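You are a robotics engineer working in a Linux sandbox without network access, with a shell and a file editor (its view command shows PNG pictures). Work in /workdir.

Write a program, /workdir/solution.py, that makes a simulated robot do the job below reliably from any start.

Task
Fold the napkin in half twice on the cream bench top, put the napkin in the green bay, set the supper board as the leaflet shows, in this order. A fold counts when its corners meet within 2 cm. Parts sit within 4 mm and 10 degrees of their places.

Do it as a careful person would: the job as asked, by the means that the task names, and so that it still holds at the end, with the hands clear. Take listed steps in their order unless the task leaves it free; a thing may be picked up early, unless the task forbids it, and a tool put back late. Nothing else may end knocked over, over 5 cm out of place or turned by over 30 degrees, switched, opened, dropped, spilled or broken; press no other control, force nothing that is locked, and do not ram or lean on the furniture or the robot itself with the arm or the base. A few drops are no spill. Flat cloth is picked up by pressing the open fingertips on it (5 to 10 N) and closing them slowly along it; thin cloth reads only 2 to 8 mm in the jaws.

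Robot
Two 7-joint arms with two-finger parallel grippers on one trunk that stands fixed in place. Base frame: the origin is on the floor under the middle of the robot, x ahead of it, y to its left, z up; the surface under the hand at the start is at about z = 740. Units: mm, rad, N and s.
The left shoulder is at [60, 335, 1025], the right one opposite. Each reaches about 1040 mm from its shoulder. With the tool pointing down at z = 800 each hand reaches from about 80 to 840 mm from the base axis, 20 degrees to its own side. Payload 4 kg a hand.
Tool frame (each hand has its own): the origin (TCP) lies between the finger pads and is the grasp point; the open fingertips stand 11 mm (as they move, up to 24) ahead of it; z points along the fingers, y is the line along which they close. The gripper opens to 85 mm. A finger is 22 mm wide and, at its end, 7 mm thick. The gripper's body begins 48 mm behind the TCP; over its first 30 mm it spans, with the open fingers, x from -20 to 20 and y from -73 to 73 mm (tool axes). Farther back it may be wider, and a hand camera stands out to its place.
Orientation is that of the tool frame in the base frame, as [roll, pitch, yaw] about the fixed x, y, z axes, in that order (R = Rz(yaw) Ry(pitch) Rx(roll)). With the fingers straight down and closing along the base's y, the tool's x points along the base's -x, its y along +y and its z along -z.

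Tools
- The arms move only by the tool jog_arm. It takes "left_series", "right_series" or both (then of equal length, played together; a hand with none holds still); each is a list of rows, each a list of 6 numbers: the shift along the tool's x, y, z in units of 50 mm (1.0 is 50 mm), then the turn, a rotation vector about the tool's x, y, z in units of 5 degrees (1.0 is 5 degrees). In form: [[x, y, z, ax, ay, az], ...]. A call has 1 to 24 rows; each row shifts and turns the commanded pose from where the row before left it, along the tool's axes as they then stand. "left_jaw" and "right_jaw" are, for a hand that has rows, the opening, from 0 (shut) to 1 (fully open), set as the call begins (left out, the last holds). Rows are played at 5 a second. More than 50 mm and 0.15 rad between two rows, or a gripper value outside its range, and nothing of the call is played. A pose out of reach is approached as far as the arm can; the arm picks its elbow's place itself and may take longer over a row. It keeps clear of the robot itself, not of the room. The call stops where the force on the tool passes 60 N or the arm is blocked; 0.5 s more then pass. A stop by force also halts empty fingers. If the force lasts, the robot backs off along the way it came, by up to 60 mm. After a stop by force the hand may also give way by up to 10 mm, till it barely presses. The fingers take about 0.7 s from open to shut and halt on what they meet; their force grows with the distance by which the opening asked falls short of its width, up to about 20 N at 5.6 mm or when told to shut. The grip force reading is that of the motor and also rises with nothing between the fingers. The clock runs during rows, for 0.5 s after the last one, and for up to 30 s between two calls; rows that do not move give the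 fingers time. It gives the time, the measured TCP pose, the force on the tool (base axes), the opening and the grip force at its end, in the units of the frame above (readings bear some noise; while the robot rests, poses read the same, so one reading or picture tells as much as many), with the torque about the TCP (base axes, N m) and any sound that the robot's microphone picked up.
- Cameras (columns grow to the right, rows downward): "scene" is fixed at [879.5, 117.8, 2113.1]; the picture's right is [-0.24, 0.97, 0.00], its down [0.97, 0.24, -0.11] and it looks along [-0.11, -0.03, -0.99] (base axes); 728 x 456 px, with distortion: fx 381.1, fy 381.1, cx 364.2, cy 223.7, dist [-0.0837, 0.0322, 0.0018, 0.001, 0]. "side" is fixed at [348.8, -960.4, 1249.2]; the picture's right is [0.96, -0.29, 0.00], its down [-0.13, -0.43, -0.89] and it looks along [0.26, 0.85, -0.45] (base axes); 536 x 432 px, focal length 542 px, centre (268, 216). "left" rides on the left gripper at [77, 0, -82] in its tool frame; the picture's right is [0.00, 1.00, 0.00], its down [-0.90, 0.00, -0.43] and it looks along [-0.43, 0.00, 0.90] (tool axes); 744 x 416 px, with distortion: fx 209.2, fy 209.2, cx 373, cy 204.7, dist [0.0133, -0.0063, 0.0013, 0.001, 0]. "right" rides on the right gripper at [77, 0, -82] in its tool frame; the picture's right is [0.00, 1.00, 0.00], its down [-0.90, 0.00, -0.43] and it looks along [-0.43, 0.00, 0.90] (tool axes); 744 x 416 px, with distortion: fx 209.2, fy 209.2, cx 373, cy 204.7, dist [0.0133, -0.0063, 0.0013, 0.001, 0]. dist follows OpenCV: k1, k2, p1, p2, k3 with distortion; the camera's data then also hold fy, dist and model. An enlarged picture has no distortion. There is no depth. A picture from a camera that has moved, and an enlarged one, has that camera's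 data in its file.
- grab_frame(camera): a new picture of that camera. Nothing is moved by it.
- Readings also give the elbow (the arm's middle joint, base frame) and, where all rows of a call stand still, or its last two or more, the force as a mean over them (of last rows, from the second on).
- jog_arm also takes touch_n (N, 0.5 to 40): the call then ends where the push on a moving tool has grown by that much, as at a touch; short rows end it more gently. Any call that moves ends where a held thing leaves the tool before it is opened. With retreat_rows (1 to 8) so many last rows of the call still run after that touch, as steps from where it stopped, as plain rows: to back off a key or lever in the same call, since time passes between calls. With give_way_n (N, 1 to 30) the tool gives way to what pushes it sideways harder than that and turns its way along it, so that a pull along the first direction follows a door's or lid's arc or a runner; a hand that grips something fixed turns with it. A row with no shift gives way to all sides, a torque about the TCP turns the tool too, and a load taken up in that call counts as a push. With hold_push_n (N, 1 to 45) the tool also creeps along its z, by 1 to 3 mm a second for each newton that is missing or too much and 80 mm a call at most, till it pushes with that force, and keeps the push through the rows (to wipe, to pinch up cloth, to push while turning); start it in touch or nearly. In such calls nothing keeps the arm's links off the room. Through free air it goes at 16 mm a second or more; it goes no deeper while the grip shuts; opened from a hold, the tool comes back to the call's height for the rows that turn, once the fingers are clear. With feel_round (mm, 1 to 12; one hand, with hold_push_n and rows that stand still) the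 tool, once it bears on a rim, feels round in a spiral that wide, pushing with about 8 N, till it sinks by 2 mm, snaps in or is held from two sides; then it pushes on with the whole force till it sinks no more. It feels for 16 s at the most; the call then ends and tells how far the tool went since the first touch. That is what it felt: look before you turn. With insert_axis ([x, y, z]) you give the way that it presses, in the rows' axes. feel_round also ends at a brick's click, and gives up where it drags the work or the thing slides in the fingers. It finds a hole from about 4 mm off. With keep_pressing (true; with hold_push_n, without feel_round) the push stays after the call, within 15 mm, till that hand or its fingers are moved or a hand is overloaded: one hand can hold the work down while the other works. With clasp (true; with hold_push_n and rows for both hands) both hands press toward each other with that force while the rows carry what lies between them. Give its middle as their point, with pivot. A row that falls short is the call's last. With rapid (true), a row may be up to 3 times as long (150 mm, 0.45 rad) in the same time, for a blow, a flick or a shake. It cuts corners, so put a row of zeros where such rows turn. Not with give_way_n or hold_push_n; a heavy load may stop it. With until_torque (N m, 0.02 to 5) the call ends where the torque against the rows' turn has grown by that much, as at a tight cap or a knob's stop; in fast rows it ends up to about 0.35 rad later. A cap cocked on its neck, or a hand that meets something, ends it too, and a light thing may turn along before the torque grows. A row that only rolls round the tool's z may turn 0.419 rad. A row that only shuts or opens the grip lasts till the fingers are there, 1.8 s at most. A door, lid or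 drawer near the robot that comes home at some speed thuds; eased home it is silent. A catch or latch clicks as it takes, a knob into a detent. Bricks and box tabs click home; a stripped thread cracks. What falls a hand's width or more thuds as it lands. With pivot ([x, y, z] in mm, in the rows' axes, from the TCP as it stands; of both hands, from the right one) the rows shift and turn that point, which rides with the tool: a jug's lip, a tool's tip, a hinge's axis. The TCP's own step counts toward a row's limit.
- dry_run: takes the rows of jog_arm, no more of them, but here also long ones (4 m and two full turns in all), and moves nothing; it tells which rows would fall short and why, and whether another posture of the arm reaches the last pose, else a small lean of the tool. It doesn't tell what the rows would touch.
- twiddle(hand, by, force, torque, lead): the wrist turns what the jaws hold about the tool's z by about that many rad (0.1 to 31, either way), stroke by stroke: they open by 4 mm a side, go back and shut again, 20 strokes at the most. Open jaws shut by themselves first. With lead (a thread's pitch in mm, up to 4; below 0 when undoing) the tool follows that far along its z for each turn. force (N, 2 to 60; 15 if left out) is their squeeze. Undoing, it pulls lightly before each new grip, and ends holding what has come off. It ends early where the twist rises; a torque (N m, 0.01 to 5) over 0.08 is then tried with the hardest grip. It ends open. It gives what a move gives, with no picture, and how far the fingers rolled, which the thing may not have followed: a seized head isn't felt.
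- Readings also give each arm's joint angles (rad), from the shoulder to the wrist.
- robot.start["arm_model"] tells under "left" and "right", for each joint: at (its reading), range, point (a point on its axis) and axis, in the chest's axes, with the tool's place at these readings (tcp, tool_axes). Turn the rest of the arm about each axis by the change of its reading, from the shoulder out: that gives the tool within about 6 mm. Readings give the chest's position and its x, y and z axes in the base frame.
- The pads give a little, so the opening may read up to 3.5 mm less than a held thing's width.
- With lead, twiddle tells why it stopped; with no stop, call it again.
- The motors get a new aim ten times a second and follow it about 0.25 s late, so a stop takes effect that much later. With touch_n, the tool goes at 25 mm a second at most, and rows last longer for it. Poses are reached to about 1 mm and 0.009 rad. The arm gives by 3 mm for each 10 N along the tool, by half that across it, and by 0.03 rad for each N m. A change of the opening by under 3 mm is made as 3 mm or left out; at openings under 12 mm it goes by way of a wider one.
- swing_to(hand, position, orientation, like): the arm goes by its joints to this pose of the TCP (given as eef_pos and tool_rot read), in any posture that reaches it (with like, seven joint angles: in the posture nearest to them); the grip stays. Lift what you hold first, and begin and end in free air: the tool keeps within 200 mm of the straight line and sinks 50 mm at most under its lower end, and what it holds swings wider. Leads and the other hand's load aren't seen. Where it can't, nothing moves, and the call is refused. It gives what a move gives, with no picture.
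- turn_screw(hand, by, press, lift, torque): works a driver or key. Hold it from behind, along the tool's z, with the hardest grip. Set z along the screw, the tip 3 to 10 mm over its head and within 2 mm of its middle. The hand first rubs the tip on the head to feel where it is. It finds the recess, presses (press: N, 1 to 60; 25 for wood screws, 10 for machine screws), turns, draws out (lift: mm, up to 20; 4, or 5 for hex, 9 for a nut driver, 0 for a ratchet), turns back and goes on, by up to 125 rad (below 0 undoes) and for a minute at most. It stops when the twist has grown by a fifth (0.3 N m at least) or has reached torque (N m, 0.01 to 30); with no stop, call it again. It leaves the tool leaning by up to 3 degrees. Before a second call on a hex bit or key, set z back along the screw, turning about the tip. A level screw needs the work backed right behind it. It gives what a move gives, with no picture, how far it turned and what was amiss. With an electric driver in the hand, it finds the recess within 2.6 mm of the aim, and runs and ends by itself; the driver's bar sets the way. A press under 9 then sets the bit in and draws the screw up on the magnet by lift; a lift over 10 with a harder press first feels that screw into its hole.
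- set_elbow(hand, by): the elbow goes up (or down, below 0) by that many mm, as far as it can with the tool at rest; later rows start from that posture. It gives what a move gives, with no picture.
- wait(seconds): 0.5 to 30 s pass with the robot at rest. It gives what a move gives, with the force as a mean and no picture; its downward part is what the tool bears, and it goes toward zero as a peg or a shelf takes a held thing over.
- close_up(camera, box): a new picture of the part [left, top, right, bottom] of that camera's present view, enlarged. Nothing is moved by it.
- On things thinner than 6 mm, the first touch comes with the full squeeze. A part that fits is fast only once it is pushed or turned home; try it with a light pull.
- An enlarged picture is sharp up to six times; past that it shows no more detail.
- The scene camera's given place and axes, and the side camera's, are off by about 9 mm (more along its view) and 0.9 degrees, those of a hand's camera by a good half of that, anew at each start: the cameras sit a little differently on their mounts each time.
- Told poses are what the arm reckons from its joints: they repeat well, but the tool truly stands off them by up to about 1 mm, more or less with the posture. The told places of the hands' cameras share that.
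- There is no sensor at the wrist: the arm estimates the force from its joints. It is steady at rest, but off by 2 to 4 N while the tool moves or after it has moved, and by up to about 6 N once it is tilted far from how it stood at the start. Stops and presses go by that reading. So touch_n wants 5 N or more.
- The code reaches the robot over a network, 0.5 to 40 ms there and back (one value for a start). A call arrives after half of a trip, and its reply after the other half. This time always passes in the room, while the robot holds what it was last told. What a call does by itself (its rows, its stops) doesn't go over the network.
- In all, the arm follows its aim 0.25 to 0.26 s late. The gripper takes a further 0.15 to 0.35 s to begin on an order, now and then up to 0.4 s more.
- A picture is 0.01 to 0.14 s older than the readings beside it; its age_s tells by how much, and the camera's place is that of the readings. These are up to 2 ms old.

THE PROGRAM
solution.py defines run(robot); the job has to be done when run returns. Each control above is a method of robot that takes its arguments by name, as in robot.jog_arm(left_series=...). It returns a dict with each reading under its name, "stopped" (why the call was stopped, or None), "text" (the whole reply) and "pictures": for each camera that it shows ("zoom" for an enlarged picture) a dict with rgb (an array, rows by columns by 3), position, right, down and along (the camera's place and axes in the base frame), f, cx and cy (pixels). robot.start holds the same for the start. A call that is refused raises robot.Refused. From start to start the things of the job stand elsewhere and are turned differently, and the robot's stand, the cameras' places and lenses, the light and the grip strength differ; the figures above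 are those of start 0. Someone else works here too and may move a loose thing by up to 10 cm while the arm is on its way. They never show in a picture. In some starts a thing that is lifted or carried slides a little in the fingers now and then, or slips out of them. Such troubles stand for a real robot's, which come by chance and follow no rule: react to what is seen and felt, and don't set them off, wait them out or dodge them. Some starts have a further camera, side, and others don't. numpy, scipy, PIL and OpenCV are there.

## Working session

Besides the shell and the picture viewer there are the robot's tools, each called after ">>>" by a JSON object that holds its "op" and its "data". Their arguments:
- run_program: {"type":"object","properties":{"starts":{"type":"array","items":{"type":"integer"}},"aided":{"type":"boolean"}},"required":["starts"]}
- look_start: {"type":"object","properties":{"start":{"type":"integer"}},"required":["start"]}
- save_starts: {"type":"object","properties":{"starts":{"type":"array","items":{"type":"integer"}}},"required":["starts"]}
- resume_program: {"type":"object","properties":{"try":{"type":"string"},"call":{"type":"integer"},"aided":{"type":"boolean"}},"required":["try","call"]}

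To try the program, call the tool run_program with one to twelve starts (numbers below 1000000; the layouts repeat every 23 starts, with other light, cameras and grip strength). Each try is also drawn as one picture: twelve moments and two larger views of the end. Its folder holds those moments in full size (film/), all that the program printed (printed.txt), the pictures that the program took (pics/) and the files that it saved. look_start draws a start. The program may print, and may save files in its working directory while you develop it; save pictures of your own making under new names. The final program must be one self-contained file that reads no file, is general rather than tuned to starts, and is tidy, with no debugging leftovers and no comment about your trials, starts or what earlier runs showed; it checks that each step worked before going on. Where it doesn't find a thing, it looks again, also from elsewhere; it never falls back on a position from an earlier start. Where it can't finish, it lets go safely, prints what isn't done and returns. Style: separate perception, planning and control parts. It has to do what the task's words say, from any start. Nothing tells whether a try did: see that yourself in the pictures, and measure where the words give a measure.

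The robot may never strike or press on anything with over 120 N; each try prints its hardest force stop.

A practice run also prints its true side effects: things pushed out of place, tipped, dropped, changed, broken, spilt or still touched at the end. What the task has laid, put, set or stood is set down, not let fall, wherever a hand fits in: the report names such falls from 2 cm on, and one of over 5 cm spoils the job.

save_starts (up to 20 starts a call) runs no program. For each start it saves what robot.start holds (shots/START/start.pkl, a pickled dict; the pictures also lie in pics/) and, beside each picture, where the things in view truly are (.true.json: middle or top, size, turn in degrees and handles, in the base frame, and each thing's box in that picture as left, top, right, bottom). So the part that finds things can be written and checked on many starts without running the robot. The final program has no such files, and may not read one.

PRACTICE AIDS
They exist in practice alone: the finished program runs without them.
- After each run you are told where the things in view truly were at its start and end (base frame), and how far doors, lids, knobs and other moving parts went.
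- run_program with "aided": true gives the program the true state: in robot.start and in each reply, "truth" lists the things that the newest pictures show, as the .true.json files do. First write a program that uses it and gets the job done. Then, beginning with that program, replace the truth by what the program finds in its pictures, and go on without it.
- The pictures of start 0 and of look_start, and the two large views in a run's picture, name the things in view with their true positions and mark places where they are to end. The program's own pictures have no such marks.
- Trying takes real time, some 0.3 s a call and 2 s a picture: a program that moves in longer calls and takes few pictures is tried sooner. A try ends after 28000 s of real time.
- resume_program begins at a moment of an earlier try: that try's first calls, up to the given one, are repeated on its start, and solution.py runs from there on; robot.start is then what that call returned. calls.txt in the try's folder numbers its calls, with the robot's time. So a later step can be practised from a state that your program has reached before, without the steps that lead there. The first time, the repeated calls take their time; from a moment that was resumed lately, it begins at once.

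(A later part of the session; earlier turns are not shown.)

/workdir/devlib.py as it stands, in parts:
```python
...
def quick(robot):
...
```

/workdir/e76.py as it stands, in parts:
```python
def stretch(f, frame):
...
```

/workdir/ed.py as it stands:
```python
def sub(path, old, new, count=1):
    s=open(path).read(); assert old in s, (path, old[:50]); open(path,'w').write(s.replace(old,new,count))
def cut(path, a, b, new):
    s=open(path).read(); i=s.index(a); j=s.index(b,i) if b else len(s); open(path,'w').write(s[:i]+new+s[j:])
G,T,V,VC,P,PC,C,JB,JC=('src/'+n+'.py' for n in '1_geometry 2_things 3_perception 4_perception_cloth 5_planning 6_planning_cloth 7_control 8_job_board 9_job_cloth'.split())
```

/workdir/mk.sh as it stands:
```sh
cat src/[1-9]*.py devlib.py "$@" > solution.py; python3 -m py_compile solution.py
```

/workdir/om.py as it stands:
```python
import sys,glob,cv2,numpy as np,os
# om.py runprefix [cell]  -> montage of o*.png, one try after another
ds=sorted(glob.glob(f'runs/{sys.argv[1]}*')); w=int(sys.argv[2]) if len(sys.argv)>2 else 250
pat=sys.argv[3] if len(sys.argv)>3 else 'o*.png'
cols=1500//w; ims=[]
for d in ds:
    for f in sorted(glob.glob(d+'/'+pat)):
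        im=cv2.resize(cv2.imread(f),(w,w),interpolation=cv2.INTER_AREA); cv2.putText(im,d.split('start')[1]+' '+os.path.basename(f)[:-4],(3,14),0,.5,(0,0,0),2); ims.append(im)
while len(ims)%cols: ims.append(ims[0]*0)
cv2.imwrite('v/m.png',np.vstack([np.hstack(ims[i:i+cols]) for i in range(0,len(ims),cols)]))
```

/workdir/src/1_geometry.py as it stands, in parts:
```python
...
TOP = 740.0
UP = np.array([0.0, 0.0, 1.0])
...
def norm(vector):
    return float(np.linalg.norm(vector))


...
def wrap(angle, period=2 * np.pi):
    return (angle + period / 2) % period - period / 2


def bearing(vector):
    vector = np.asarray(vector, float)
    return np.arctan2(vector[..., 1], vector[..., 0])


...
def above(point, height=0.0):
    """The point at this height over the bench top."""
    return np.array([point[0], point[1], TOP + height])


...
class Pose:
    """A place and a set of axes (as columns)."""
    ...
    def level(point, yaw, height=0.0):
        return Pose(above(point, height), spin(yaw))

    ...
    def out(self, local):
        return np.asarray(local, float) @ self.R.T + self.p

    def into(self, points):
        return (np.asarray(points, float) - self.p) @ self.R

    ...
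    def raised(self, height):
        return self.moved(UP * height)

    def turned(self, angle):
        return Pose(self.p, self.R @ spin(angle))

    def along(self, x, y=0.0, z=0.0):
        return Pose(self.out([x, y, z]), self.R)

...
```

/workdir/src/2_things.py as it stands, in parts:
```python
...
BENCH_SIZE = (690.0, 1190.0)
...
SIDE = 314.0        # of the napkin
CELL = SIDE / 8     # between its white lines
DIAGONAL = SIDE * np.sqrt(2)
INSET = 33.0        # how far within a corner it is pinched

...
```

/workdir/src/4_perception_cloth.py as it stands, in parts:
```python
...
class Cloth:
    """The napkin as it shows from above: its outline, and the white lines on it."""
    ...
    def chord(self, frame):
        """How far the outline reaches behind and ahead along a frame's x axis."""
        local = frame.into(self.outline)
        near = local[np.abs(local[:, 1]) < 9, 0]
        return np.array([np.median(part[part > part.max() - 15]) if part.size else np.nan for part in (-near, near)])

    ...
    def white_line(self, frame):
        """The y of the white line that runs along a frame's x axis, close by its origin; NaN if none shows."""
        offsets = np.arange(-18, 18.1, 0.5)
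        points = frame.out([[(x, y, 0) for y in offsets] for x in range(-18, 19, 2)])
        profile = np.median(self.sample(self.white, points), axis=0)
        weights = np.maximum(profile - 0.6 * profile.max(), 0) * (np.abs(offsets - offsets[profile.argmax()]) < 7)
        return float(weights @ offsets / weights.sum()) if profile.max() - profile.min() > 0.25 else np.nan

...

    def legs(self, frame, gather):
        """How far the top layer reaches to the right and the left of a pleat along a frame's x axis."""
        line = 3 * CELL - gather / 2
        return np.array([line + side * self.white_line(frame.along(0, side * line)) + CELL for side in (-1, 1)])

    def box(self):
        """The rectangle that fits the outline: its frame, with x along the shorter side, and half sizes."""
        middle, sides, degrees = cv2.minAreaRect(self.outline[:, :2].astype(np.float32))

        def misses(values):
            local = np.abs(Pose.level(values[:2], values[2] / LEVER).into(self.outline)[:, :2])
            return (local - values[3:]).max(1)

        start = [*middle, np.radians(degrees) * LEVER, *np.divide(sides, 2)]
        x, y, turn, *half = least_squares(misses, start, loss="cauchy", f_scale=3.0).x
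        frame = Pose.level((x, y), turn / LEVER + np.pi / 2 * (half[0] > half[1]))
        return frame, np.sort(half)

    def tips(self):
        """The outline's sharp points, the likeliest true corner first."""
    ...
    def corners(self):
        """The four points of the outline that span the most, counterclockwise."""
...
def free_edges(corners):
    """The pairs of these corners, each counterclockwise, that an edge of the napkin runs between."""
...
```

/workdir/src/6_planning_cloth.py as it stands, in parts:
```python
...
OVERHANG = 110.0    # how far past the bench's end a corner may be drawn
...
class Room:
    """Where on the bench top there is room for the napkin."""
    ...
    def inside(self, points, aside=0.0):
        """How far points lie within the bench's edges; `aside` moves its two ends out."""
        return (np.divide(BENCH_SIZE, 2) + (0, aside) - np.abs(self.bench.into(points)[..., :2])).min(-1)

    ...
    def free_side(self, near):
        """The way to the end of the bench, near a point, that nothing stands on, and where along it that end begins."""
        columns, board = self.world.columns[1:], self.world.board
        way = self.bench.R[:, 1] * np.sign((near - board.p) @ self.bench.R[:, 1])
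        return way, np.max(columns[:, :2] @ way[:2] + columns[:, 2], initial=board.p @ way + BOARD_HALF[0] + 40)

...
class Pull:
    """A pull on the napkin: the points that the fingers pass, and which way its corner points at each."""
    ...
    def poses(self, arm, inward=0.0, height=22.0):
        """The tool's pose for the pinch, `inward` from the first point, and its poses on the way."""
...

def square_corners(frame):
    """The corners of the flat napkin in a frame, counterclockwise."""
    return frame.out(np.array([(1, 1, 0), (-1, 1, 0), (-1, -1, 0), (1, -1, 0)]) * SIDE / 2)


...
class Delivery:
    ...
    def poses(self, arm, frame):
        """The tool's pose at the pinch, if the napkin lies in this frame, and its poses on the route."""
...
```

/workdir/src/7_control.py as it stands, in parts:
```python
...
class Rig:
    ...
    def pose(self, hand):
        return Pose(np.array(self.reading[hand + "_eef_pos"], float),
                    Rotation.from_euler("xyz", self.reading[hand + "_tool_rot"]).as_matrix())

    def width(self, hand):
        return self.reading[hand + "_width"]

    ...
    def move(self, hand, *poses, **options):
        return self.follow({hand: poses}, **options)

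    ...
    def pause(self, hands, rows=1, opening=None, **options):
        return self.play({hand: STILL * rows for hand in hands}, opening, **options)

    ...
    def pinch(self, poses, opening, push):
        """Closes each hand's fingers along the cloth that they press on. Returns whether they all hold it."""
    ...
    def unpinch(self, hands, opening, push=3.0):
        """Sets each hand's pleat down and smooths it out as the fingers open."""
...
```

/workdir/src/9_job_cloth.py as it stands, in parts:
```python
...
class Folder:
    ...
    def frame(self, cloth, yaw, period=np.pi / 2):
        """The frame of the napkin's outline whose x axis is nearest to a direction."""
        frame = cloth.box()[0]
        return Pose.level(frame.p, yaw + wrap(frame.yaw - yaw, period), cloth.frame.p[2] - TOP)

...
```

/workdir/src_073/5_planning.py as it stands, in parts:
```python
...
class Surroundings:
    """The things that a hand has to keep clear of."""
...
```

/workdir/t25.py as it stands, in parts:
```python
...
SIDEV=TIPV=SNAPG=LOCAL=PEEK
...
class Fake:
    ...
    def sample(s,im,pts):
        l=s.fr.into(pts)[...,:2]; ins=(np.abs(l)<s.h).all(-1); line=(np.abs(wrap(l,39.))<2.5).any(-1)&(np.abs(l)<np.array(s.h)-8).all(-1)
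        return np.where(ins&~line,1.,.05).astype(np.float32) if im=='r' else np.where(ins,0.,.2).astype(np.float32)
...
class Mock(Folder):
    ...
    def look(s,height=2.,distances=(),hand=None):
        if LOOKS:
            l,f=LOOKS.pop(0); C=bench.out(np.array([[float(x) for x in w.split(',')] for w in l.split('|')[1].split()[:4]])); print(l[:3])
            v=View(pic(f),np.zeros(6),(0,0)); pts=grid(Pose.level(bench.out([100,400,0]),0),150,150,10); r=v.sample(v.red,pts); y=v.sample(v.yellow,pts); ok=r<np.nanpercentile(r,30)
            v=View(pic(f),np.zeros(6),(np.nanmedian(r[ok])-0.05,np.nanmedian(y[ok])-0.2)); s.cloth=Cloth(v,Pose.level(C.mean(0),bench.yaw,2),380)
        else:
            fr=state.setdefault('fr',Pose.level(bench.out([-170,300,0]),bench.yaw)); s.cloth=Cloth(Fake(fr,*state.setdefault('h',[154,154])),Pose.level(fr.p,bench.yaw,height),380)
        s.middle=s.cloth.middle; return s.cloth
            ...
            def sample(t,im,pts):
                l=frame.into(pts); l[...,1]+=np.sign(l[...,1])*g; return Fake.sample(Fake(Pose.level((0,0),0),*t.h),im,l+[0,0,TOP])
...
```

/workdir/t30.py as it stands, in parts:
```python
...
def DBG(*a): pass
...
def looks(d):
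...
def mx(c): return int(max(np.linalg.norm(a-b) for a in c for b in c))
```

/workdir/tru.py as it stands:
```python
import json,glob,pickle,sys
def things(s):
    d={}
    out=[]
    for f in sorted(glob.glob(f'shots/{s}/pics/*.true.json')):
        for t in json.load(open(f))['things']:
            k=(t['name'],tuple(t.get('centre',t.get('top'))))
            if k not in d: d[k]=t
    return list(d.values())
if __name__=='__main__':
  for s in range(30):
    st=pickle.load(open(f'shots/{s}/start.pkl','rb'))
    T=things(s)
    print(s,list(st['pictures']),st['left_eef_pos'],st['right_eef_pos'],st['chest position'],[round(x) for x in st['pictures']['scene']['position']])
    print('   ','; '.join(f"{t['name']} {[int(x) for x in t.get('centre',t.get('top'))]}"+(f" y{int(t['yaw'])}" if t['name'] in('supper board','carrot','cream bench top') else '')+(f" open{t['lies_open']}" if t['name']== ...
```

View /workdir/v/m.png

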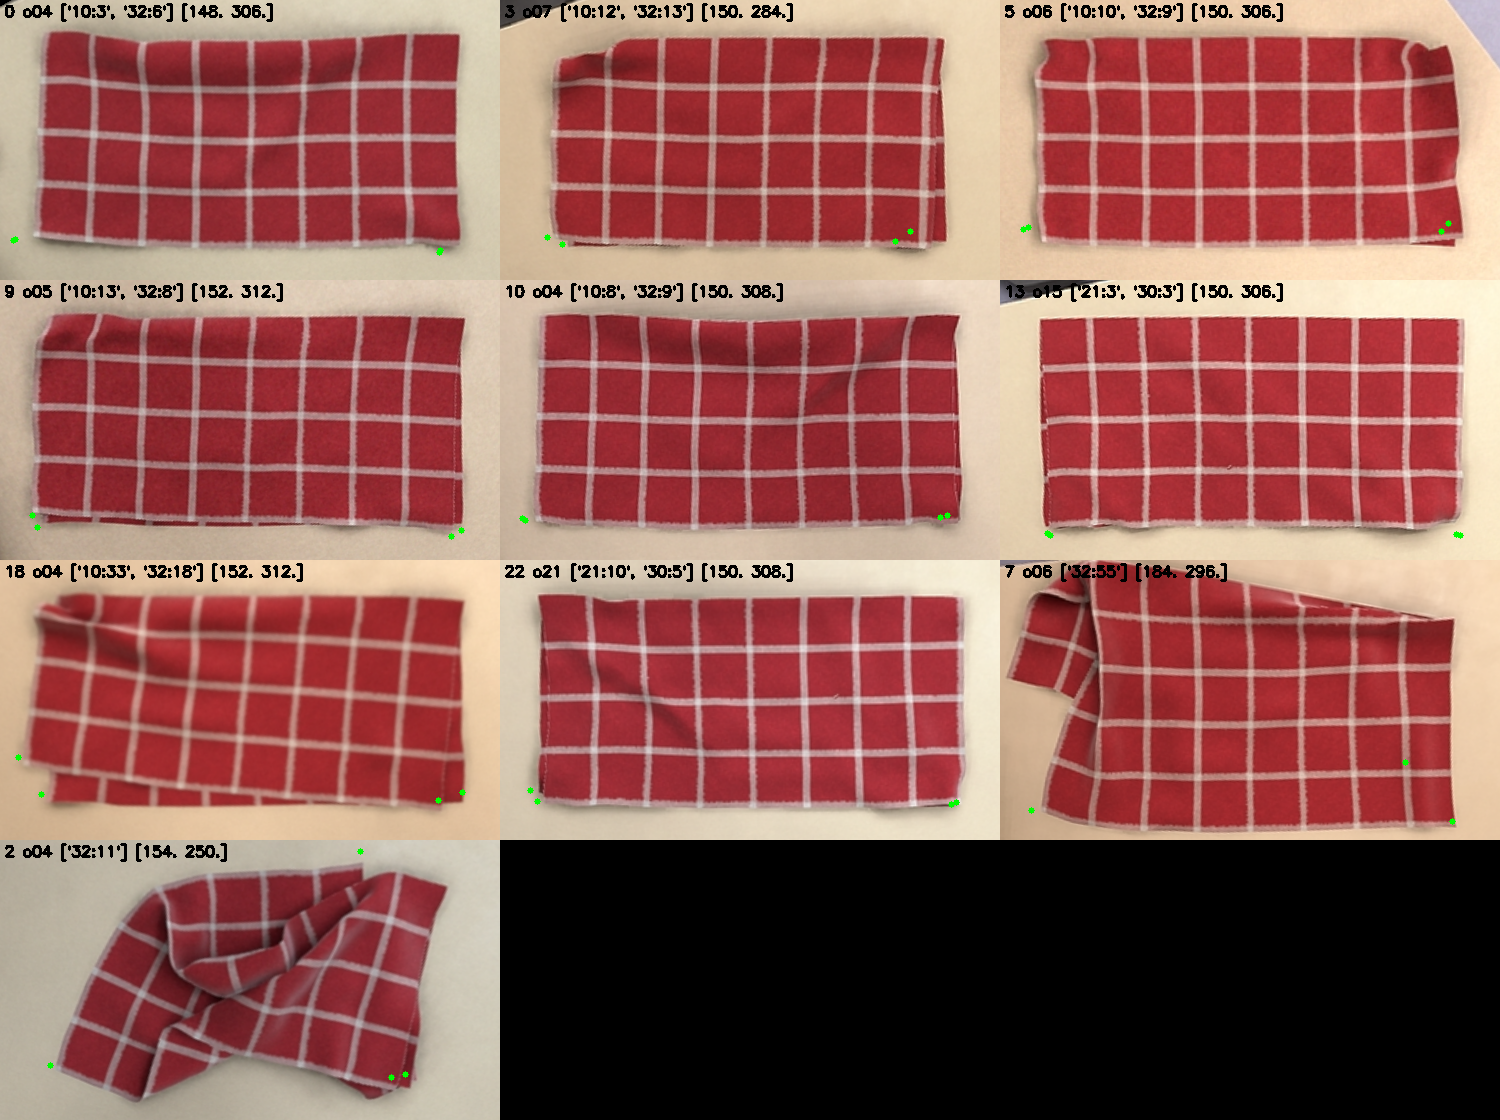

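```bash
cd /workdir; cat > t31.py <<'EOF'
from t30 import *
np.set_printoptions(precision=1,suppress=True,linewidth=200)
for s in (0,5,9,10,13,22):
    l=[l for l in looks(f'077_start{s}') if l['C'] is not None and l['stage']==1][-1]
    v=l['view'](); C=l['C']; h=5
    c=Cloth(v,Pose.level(C.mean(0),0,h),380); fr,hf=c.box()
    fr=min([fr.turned(k*np.pi) for k in range(2)],key=lambda f:f.into(C.mean(0))[0]).raised(h)
    ys=np.arange(-170,170,.25); pts=fr.out([[(x,y,0) for y in ys] for x in np.arange(-25,-12,2.)])
    red=np.median(v.sample(v.red,pts),0); top=np.percentile(red,70); w=1-red/top
    wy=np.median(v.sample(v.yellow,pts),0); li=np.median(v.sample(v.light,pts),0)
    e=np.flatnonzero(np.diff((w>0.38).astype(int))); print(s,hf*2,ys[e], 'chord',c.chord(fr.along(-18).turned(np.pi/2)))
    xs=np.arange(-90,90,.25); pts=fr.out([[(x,y,0) for x in xs] for y in np.arange(12,26,2.)])
    red=np.median(v.sample(v.red,pts),0); w=1-red/top
    e=np.flatnonzero(np.diff((w>0.38).astype(int))); print('   ',xs[e],c.chord(fr.along(0,18)))
EOF
python3 t31.py
```

```text
0 [149.  305.2] [-151.8 -120.  -113.5  -80.8  -74.5  -41.5  -35.2   -2.8    3.2   35.8   43.    75.2   82.2  113.5  120.5  151.5] chord [151.8 153.4]
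    [-75.  -42.2 -35.8  -4.5   2.5  33.8  40.2  71.5] [76.4 73. ]
5 [149.  305.5] [-150.2 -121.5 -115.   -83.8  -77.5  -44.2  -38.2   -5.     1.2   34.2   41.2   73.8   80.5  112.5  119.2  151.2] chord [151.7 153.1]
    [-74.8 -41.5 -35.   -2.8   4.2  35.8  42.8  74.5] [75.8 75.1]
9 [151.6 311.7] [-155.8 -118.5 -112.2  -79.5  -73.5  -40.   -34.    -1.     4.8   38.    44.8   77.5   84.   115.2  121.8  154.5] chord [155.5 155.9]
    [-77.8 -76.8 -70.8 -37.8 -31.5   0.8   7.5  39.2  45.8  74.5] [77.9 75.8]
10 [150.3 307.2] [-154.  -118.8 -112.5  -78.8  -72.8  -39.8  -34.5   -1.5    4.5   37.5   44.    75.2   81.5  114.2  120.5  152.8] chord [154.4 154.3]
    [-76.  -42.8 -36.8  -4.    2.5  34.5  40.8  71.5] [77.1 72.6]
13 [149.8 306.6] [-151.8 -118.8 -112.5  -81.   -74.8  -42.8  -36.    -3.5    2.5   34.8   40.5   73.8   79.5  111.2  117.8  153. ] chord [152.9 153.2]
    [-73.8 -40.8 -34.5  -2.2   4.2  37.   43.8  75. ] [74.5 75.7]
22 [149.5 308.2] [-153.  -122.5 -115.8  -83.2  -76.2  -44.5  -37.5   -4.8    1.5   34.8   40.8   71.2   77.5  111.2  117.5  154. ] chord [154.9 154.2]
    [-75.  -42.8 -36.8  -4.8   1.8  34.   40.8  73.8] [75.9 74.2]
```

```bash
cd /workdir; cat ed.py; python3 - <<'EOF'
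from ed import *
cut(VC,"    def legs(self, frame, gather):","    def box(self):",'''    def ledge(self, frame):
        """How far lower layers stick out past the top one, at the hem that a frame's x axis points to."""
        inset = 10.0
        return inset + self.white_line(frame.along(self.chord(frame)[1] - HEM - inset).turned(np.pi / 2))

    def mismatch(self, frame, fold):
        """How far apart the layers end along a frame's x axis. If a fold lies behind, what one has more another lacks."""
        excess = 2 * (self.chord(frame).sum() - HALF_FOLDED) if fold else 0.0
        return float(np.nan_to_num(np.max([abs(self.ledge(frame)), excess]), nan=SIDE))

''')
sub(T,"DIAGONAL = SIDE * np.sqrt(2)\n","HEM = 37.0          # from the last of them to its edge\nHALF_FOLDED = 150.5     # from a fold to the edges that meet\nDIAGONAL = SIDE * np.sqrt(2)\n")
EOF
cat > t31.py <<'EOF'
from t30 import *
np.set_printoptions(precision=0,suppress=True,linewidth=200,legacy='1.25')
for s in (0,3,5,9,10,13,18,22,7,2):
    LL=looks(f'077_start{s}')
    for l in [l for l in LL if l['C'] is not None and l['stage']==1][-1:]:
        v=l['view'](); C=l['C']; h=5
        c=Cloth(v,Pose.level(C.mean(0),0,h),380); fr,hf=c.box()
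        fr=max([fr.turned(k*np.pi) for k in range(2)],key=lambda f:f.into(C.mean(0))[0]).raised(h)
        out=[]
        for sg in (-1,1):
            sp=fr.along(hf[0]-26,sg*(hf[1]-26)); q=fr.into(C); q=q[q[:,1]*sg>0]
            out.append((round(c.mismatch(sp,True)),round(c.mismatch(sp.turned(sg*np.pi/2),False)),np.ptp(q,axis=0) if len(q) else 0))
        print(s,'strip',2*hf,round(c.share*SIDE**2/4/hf.prod(),2),out)
    for l in [l for l in LL if l['C'] is not None and mx(l['C'])<150]:
        v=l['view'](); C=l['C']; h=C[:,2].mean()-TOP+3
        c=Cloth(v,Pose.level(C.mean(0),0,h),300); fr,hf=c.box(); f0=fr
        fr=max([fr.turned(k*np.pi/2) for k in range(4)],key=lambda f:f.into(C.mean(0))[:2].sum()); fr=fr.raised(h)
        if abs(wrap(fr.yaw-f0.yaw,np.pi))>1: hf=hf[::-1]
        sp=fr.along(hf[0]-26,hf[1]-26); g=[c.mismatch(sp,True),c.mismatch(sp.turned(np.pi/2),True)]
        print('   ',l['name'],2*hf,round(c.share*SIDE**2/4/hf.prod(),2),np.array(g),np.ptp(fr.into(C),axis=0),'est',round(norm(g)),'true',mx(C))
EOF
python3 t31.py
```

```text
def sub(path, old, new, count=1):
    s=open(path).read(); assert old in s, (path, old[:50]); open(path,'w').write(s.replace(old,new,count))
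def cut(path, a, b, new):
    s=open(path).read(); i=s.index(a); j=s.index(b,i) if b else len(s); open(path,'w').write(s[:i]+new+s[j:])
G,T,V,VC,P,PC,C,JB,JC=('src/'+n+'.py' for n in '1_geometry 2_things 3_perception 4_perception_cloth 5_planning 6_planning_cloth 7_control 8_job_board 9_job_cloth'.split())
0 strip [149. 305.] 1.01 [(0, 0, array([0., 1., 3.])), (2, 2, array([1., 0., 6.]))]
    o05 [137. 173.] 0.96 [ 1. 48.] [ 2. 29.  9.] est 48 true 30
    o06 [137. 172.] 0.96 [ 0. 50.] [ 7. 30.  9.] est 50 true 30
    o07 [110. 158.] 1.04 [10. 43.] [17. 27.  3.] est 44 true 29
    o08 [119. 166.] 1.01 [ 1. 46.] [14. 28.  7.] est 46 true 30
3 strip [150. 285.] 1.0 [(5, 1, array([ 6., 11.,  0.])), (1, 19, array([ 7., 11.,  1.]))]
    o08 [150. 151.] 1.01 [4. 1.] [9. 3. 4.] est 4 true 9
    o09 [150. 151.] 1.0 [4. 4.] [11.  4.  4.] est 6 true 12
    o10 [135. 141.] 0.97 [2. 2.] [11.  9.  1.] est 3 true 14
    o11 [136. 143.] 0.98 [3. 3.] [12.  8.  2.] est 4 true 14
5 strip [149. 306.] 1.01 [(0, 0, array([2., 4., 9.])), (4, 2, array([6., 5., 3.]))]
    o07 [151. 150.] 1.01 [8. 2.] [10.  5.  7.] est 9 true 11
    o08 [151. 150.] 1.02 [8. 2.] [8. 5. 7.] est 8 true 11
    o09 [141. 139.] 0.99 [12.  0.] [13.  6.  6.] est 12 true 13
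    o10 [149. 142.] 1.0 [11.  1.] [12.  3.  8.] est 11 true 12
9 strip [152. 312.] 1.01 [(8, 1, array([9., 3., 8.])), (3, 4, array([4., 7., 1.]))]
    o06 [152. 153.] 1.01 [15. 11.] [18. 19.  4.] est 19 true 25
    o07 [153. 154.] 1.0 [17. 12.] [17. 19.  4.] est 21 true 24
    o08 [142. 147.] 0.98 [ 5. 11.] [13. 17.  2.] est 12 true 21
    o09 [147. 148.] 1.01 [ 8. 12.] [12. 17.  4.] est 14 true 21
10 strip [150. 307.] 1.01 [(1, 0, array([2., 2., 8.])), (2, 2, array([1., 5., 8.]))]
    o05 [149. 153.] 1.01 [ 0. 15.] [ 5.  9. 11.] est 15 true 11
    o06 [149. 153.] 1.01 [ 0. 18.] [ 6.  9. 12.] est 18 true 12
    o07 [141. 142.] 0.98 [ 1. 14.] [ 3. 18.  7.] est 14 true 18
    o08 [141. 153.] 0.98 [ 0. 18.] [ 4. 16.  9.] est 18 true 17
13 strip [150. 307.] 1.01 [(1, 1, array([1., 2., 0.])), (0, 1, array([0., 3., 0.]))]
    o16 [157. 146.] 1.02 [24.  2.] [16.  6.  1.] est 24 true 16
    o17 [158. 147.] 1.02 [25.  1.] [16.  6.  1.] est 25 true 16
    o18 [152. 137.] 0.96 [19.  3.] [19.  9.  2.] est 19 true 21
    o19 [150. 138.] 0.97 [15.  4.] [16.  8.  2.] est 15 true 17
18 strip [152. 312.] 1.01 [(25, 7, array([28., 17.,  0.])), (3, 14, array([ 6., 17.,  3.]))]
    o07 [143. 166.] 0.91 [16. 47.] [25. 31.  6.] est 50 true 37
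    o08 [143. 164.] 0.92 [ 6. 49.] [21. 31.  6.] est 49 true 37
    o09 [147. 153.] 0.98 [16. 22.] [59. 30.  3.] est 27 true 61
    o10 [150. 154.] 0.99 [14. 17.] [60. 30.  5.] est 22 true 60
22 strip [150. 308.] 1.01 [(0, 3, array([8., 5., 4.])), (1, 2, array([1., 4., 2.]))]
    o22 [152. 148.] 0.99 [ 2. 27.] [ 6. 33. 11.] est 27 true 35
    o23 [151. 149.] 0.99 [ 3. 27.] [ 6. 34. 10.] est 27 true 36
    o24 [144. 132.] 1.0 [ 2. 24.] [ 3. 25.  2.] est 24 true 25
    o25 [148. 138.] 1.01 [ 2. 24.] [ 4. 27.  3.] est 24 true 27
7 strip [184. 296.] 0.97 [(75, 3, array([100.,  28.,   0.])), (2, 5, array([43., 35.,  0.]))]
    o07 [185. 155.] 0.91 [1. 6.] [91. 46.  1.] est 6 true 102
    o08 [182. 160.] 0.9 [2. 4.] [88. 50.  1.] est 4 true 101
    o09 [141. 148.] 1.0 [11.  8.] [65. 29.  4.] est 14 true 68
    o10 [152. 156.] 0.93 [4. 5.] [59. 31.  3.] est 6 true 66
2 strip [154. 251.] 0.92 [(5, 1, array([0., 0., 0.])), (21, 9, array([168.,  33.,  12.]))]
```

```bash
cd /workdir
python3 - <<'EOF'
from ed import *
sub(VC,"excess = 2 * (","excess = 1.4 * (")
sub(PC,"def square_corners(frame):",'''def plan_shake(room, tip, aside=np.pi / 2):
    """A pull that hangs the napkin from one corner till it falls open, and lays it down on its side."""
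    bench, (way, limit) = room.bench, room.free_side(tip.p)
    end = bench.out([80 - BENCH_SIZE[0] / 2, 0, 0])
    end = end + way * (limit + 70 - end @ way)
    top = end + 310 * bench.R[:, 0] + 270 * way
    ahead = bearing(end - top)
    hanging = ahead + aside * np.sign(np.cross(end - top, way)[2])
    turn = wrap(hanging - tip.outward)
    stops = [(tip.spot + share * (top - tip.spot) + height * UP, part * turn)
             for share, height, part in ((0, 0, 0), (0, 60, 0), (0, 300, 0.2), (0.1, 450, 0.5), (0.6, 450, 1), (1, 440, 1))]
    stops += [(top + share * (end - top) + height * UP, turn + part * (ahead - hanging))
              for share, height, part in ((0.04, 370, 0), (0.3, 250, 0), (0.58, 135, 0.1), (0.85, 45, 0.6), (1, 0, 1))]
    return Pull(np.array([stop[0] for stop in stops]), tip.outward + np.array([stop[1] for stop in stops]))


def square_corners(frame):''')
EOF
cat > e78.py <<'EOF'
def run(robot):
    rig, f = quick(robot)
    k = int(abs(robot.start['left_eef_pos'][0]) * 10) % 3
    for n in range(6):
        cloth = f.look(); tips = [t for t in cloth.tips() if f.room.inside(t.spot, OVERHANG) > 10]
        DBG('  edges', len(free_edges(cloth.corners())), ''.join('T' if t.true else '-' for t in cloth.corners()))
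        aside = (np.pi / 2, np.pi / 4, 0)[(n + k) % 3]; DBG('VAR', round(np.degrees(aside)))
        pull = plan_shake(f.room, tips[0], aside); pinch, poses = pull.poses(f.arm)
        if not rig.pinch({f.hand: pinch}, 42, 8):
            rig.unpinch([f.hand], 38); continue
        rig.move(f.hand, *poses[:5], step=35, turn=0.14); rig.pause([f.hand], 5)
        DBG('  top', round(norm(rig.pose(f.hand).p - poses[4].p)), rig.width(f.hand), SIDEV(rig, poses[4].p - 220 * UP, 400))
        rig.move(f.hand, *poses[5:], step=25, turn=0.14)
        rig.unpinch([f.hand], 38); f.middle = above(pull.points[-3])
    cloth = f.look(); DBG('  edges', len(free_edges(cloth.corners())), ''.join('T' if t.true else '-' for t in cloth.corners()))
EOF
sh mk.sh e78.py; cat > t32.py <<'EOF'
import re,sys
src=open('t25.py').read().split("f=Mock(place)")[0]; sys.argv=['x',sys.argv[1],'0','0']; exec(src)
f=Mock(place); f.room=Room(Surroundings(bench,board,[])); c=f.look()
for a in (1.57,0):
    p=plan_shake(f.room,c.tips()[0],a); pinch,poses=p.poses(f.arm)
    for q,h,po in zip(p.points[1:],p.headings[1:],poses): print(bench.into(q).round(),round(np.degrees(h-bench.yaw)),round(np.degrees(np.arccos(-po.R[2,2]))),round(f.arm.stretch(po)))
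EOF
python3 t32.py 050_start18
```

```text
o00
[-239.  367.   60.] 116 0 556
[-239.  367.  300.] 119 0 656
[-211.  372.  450.] 123 13 714
[-69. 396. 450.] 131 32 713
[ 45. 415. 440.] 131 46 714
[ 33. 404. 370.] 131 38 711
[-48. 334. 250.] 131 16 715
[-135.  258.  135.] 140 0 691
[-218.  186.   45.] 185 0 612
[-265.  145.    0.] 221 0 580
[-239.  367.   60.] 116 0 556
[-239.  367.  300.] 137 0 656
[-211.  372.  450.] 168 13 714
[-69. 396. 450.] 221 32 713
[ 45. 415. 440.] 221 46 714
[ 33. 404. 370.] 221 38 711
[-48. 334. 250.] 221 16 715
[-135.  258.  135.] 221 0 691
[-218.  186.   45.] 221 0 612
[-265.  145.    0.] 221 0 580
```

>>> {"op": "run_program", "data": {"starts": [0,3,18,22], "aided": true}}

```text
start 0: the program ran to its end; ended at 242 s after 118 calls; force stops 0; side effects: none; picture: runs/078_start0/film.png
truly, at the start (base frame, mm): napkin middle [689.0, 391.0, 754.0], its own corners [[719.0, 417.0, 740.0], [767.0, 352.0, 741.0], [667.0, 270.0, 744.0], [620.0, 516.0, 741.0]], 35% lying open; cream bench top top [840.0, 130.0, 740.0], turned -90.0 degrees; green bay top [730.0, 60.0, 752.0], turned -90.0 degrees; milk bottle middle [681.0, -400.0, 786.0], turned -165.0 degrees; candle holder middle [556.0, 103.0, 757.0], turned 154.0 degrees; clementine middle [570.0, 15.0, 760.0], turned -110.0 degrees; mince pie middle [563.0, -109.0, 751.0], turned -1.0 degrees; mince pie middle [565.0, -211.0, 751.0], turned -168.0 degrees; candle middle [641.0, -319.0, 766.0], turned 61.0 degrees; candle ring middle [579.0, 197.0, 744.0], turned -71.0 degrees; carrot middle [768.0, -303.0, 749.0], turned 20.0 degrees; candle rest middle [555.0, -290.0, 748.0], turned -90.0 degrees; supper board middle [730.0, -40.0, 753.0], turned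 -90.0 degrees
truly, at the end (base frame, mm): napkin middle [720.0, 389.0, 751.0], its own corners [[894.0, 461.0, 741.0], [718.0, 414.0, 742.0], [557.0, 250.0, 741.0], [787.0, 396.0, 746.0]], 41% lying open; cream bench top top [840.0, 130.0, 740.0], turned -90.0 degrees; green bay top [730.0, 60.0, 752.0], turned -90.0 degrees; milk bottle middle [681.0, -400.0, 786.0], turned -165.0 degrees; candle holder middle [556.0, 103.0, 757.0], turned 154.0 degrees; clementine middle [570.0, 15.0, 760.0], turned -110.0 degrees; mince pie middle [563.0, -109.0, 751.0], turned -1.0 degrees; mince pie middle [565.0, -211.0, 751.0], turned -168.0 degrees; candle middle [641.0, -319.0, 766.0], turned 61.0 degrees; candle ring middle [579.0, 197.0, 744.0], turned -71.0 degrees; carrot middle [768.0, -303.0, 749.0], turned 20.0 degrees

start 3: the program ran to its end; ended at 271 s after 143 calls; force stops 0; side effects: none; picture: runs/078_start3/film.png
truly, at the start (base frame, mm): napkin middle [642.0, 238.0, 754.0], its own corners [[662.0, 276.0, 741.0], [729.0, 235.0, 741.0], [664.0, 151.0, 741.0], [513.0, 302.0, 741.0]], 36% lying open; cream bench top top [840.0, -20.0, 740.0], turned -90.0 degrees; green bay top [730.0, -90.0, 752.0], turned -90.0 degrees; milk bottle middle [767.0, -539.0, 786.0], turned 11.0 degrees; candle holder middle [565.0, 82.0, 757.0], turned 68.0 degrees; clementine middle [542.0, -185.0, 760.0], turned -102.0 degrees; mince pie middle [561.0, -258.0, 751.0], turned -92.0 degrees; mince pie middle [555.0, -371.0, 751.0], turned -87.0 degrees; candle middle [657.0, -518.0, 766.0], turned 120.0 degrees; candle ring middle [580.0, -13.0, 744.0], turned -16.0 degrees; carrot middle [715.0, -464.0, 749.0], turned 7.0 degrees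; candle rest middle [555.0, -440.0, 748.0], turned -90.0 degrees; supper board middle [730.0, -190.0, 753.0], turned -90.0 degrees
truly, at the end (base frame, mm): napkin middle [664.0, 208.0, 750.0], its own corners [[747.0, 387.0, 741.0], [705.0, 208.0, 741.0], [595.0, 154.0, 748.0], [696.0, 266.0, 741.0]], 37% lying open; cream bench top top [840.0, -20.0, 740.0], turned -90.0 degrees; green bay top [730.0, -90.0, 752.0], turned -90.0 degrees; milk bottle middle [767.0, -539.0, 786.0], turned 11.0 degrees; candle holder middle [562.0, 75.0, 757.0], turned 71.0 degrees; clementine middle [542.0, -185.0, 760.0], turned -102.0 degrees; mince pie middle [561.0, -258.0, 751.0], turned -92.0 degrees; mince pie middle [555.0, -371.0, 751.0], turned -87.0 degrees; candle middle [657.0, -518.0, 766.0], turned 120.0 degrees; candle ring middle [580.0, -13.0, 744.0], turned -16.0 degrees; carrot middle [715.0, -464.0, 749.0], turned 7.0 degrees; candle rest middle [555.0, -440.0, 748.0], turned -90.0 degrees

start 18: the program ran to its end; ended at 262 s after 135 calls; force stops 0; side effects: none; picture: runs/078_start18/film.png
truly, at the start (base frame, mm): napkin middle [682.0, 228.0, 756.0], its own corners [[714.0, 276.0, 741.0], [754.0, 191.0, 743.0], [693.0, 154.0, 741.0], [586.0, 336.0, 741.0]], 33% lying open; cream bench top top [840.0, -70.0, 740.0], turned -90.0 degrees; green bay top [730.0, -140.0, 752.0], turned -90.0 degrees; milk bottle middle [878.0, -549.0, 786.0], turned 5.0 degrees; candle holder middle [545.0, -153.0, 757.0], turned 11.0 degrees; clementine middle [553.0, -233.0, 760.0], turned -90.0 degrees; mince pie middle [537.0, -352.0, 751.0], turned -63.0 degrees; mince pie middle [782.0, -513.0, 751.0], turned 120.0 degrees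; candle middle [610.0, -549.0, 766.0], turned -123.0 degrees; candle ring middle [545.0, 40.0, 744.0], turned 165.0 degrees; carrot middle [656.0, -494.0, 749.0], turned 1.0 degrees; candle rest middle [555.0, -490.0, 748.0], turned -90.0 degrees; supper board middle [730.0, -240.0, 753.0], turned -90.0 degrees
truly, at the end (base frame, mm): napkin middle [685.0, 161.0, 752.0], its own corners [[678.0, 239.0, 741.0], [598.0, 99.0, 741.0], [712.0, 230.0, 750.0], [847.0, 249.0, 746.0]], 39% lying open; cream bench top top [840.0, -70.0, 740.0], turned -90.0 degrees; green bay top [730.0, -140.0, 752.0], turned -90.0 degrees; milk bottle middle [878.0, -549.0, 786.0], turned 5.0 degrees; candle holder middle [545.0, -153.0, 757.0], turned 11.0 degrees; clementine middle [553.0, -233.0, 760.0], turned -90.0 degrees; mince pie middle [537.0, -352.0, 751.0], turned -63.0 degrees; mince pie middle [782.0, -513.0, 751.0], turned 120.0 degrees; candle middle [610.0, -549.0, 766.0], turned -123.0 degrees; candle ring middle [545.0, 40.0, 744.0], turned 165.0 degrees; carrot middle [656.0, -494.0, 749.0], turned 1.0 degrees; candle rest middle [555.0, -490.0, 748.0], turned -90.0 degrees

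start 22: the program ran to its end; ended at 262 s after 136 calls; force stops 0; side effects: none; picture: runs/078_start22/film.png
truly, at the start (base frame, mm): napkin middle [679.0, 279.0, 755.0], its own corners [[693.0, 316.0, 741.0], [759.0, 264.0, 741.0], [729.0, 183.0, 741.0], [563.0, 349.0, 741.0]], 32% lying open; cream bench top top [840.0, 30.0, 740.0], turned -90.0 degrees; green bay top [730.0, -40.0, 752.0], turned -90.0 degrees; milk bottle middle [807.0, -398.0, 786.0], turned 10.0 degrees; candle holder middle [546.0, 18.0, 757.0], turned -20.0 degrees; clementine middle [564.0, -260.0, 760.0], turned 80.0 degrees; mince pie middle [555.0, -170.0, 751.0], turned -174.0 degrees; mince pie middle [547.0, -462.0, 751.0], turned 96.0 degrees; candle middle [886.0, -457.0, 766.0], turned 94.0 degrees; candle ring middle [577.0, 118.0, 744.0], turned 115.0 degrees; carrot middle [708.0, -403.0, 749.0], turned -2.0 degrees; candle rest middle [555.0, -390.0, 748.0], turned -90.0 degrees; supper board middle [730.0, -140.0, 753.0], turned -90.0 degrees
truly, at the end (base frame, mm): napkin middle [669.0, 271.0, 748.0], its own corners [[636.0, 241.0, 743.0], [609.0, 153.0, 741.0], [761.0, 345.0, 741.0], [803.0, 384.0, 752.0]], 45% lying open; cream bench top top [840.0, 30.0, 740.0], turned -90.0 degrees; green bay top [730.0, -40.0, 752.0], turned -90.0 degrees; milk bottle middle [807.0, -398.0, 786.0], turned 10.0 degrees; candle holder middle [546.0, 18.0, 757.0], turned -20.0 degrees; clementine middle [564.0, -260.0, 760.0], turned 80.0 degrees; mince pie middle [555.0, -170.0, 751.0], turned -174.0 degrees; mince pie middle [547.0, -462.0, 751.0], turned 96.0 degrees; candle middle [886.0, -457.0, 766.0], turned 94.0 degrees; candle ring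 middle [577.0, 118.0, 744.0], turned 115.0 degrees; carrot middle [708.0, -403.0, 749.0], turned -2.0 degrees
```

```bash
cd /workdir; for s in 0 3 18 22; do grep -E "VAR|edges|top|STOP" runs/078_start$s/log.txt | awk '{printf "%s ", ($1=="top"? "top" $2 "/" $3 : $1=="VAR"? "| V" $2 : $1=="edges" ? $2 $3 : $0)}'; echo; done; python3 om.py 078 214
```

```text
0---T | V0 top1/1.6 0T--T | V90 top1/2.1 0T-T- | V45 top1/2.8 0---- | V0 top2/8.5 0T--T | V90 top2/2.1 1TT-- | V45 top1/2.1 0---- 
0---T | V90 top3/1.7 0T-T- | V45 top4/2.3 0---T | V0 top2/2.3 0T-TT | V90 top2/1.7 0T--- | V45 top1/2.9 0-T-T | V0 top2/2.3 0---T 
0---T | V0 0---T | V90 top1/1.6 0T--T | V45 top2/2.0 0---T | V0 top2/2.0 0T-T- | V90    STOP 107 row 20 (left hand): the held thing left the tool; the commanded pose is now the meas top3/0.0 0---T | V45 top2/2.4 0---- 
0---T | V0 0---T | V90 top2/1.4 0T-T- | V45 top1/2.2 0---- | V0 top1/1.4 0T-T- | V90 top4/2.2 0T--- | V45 top1/2.2 0--T- 
```

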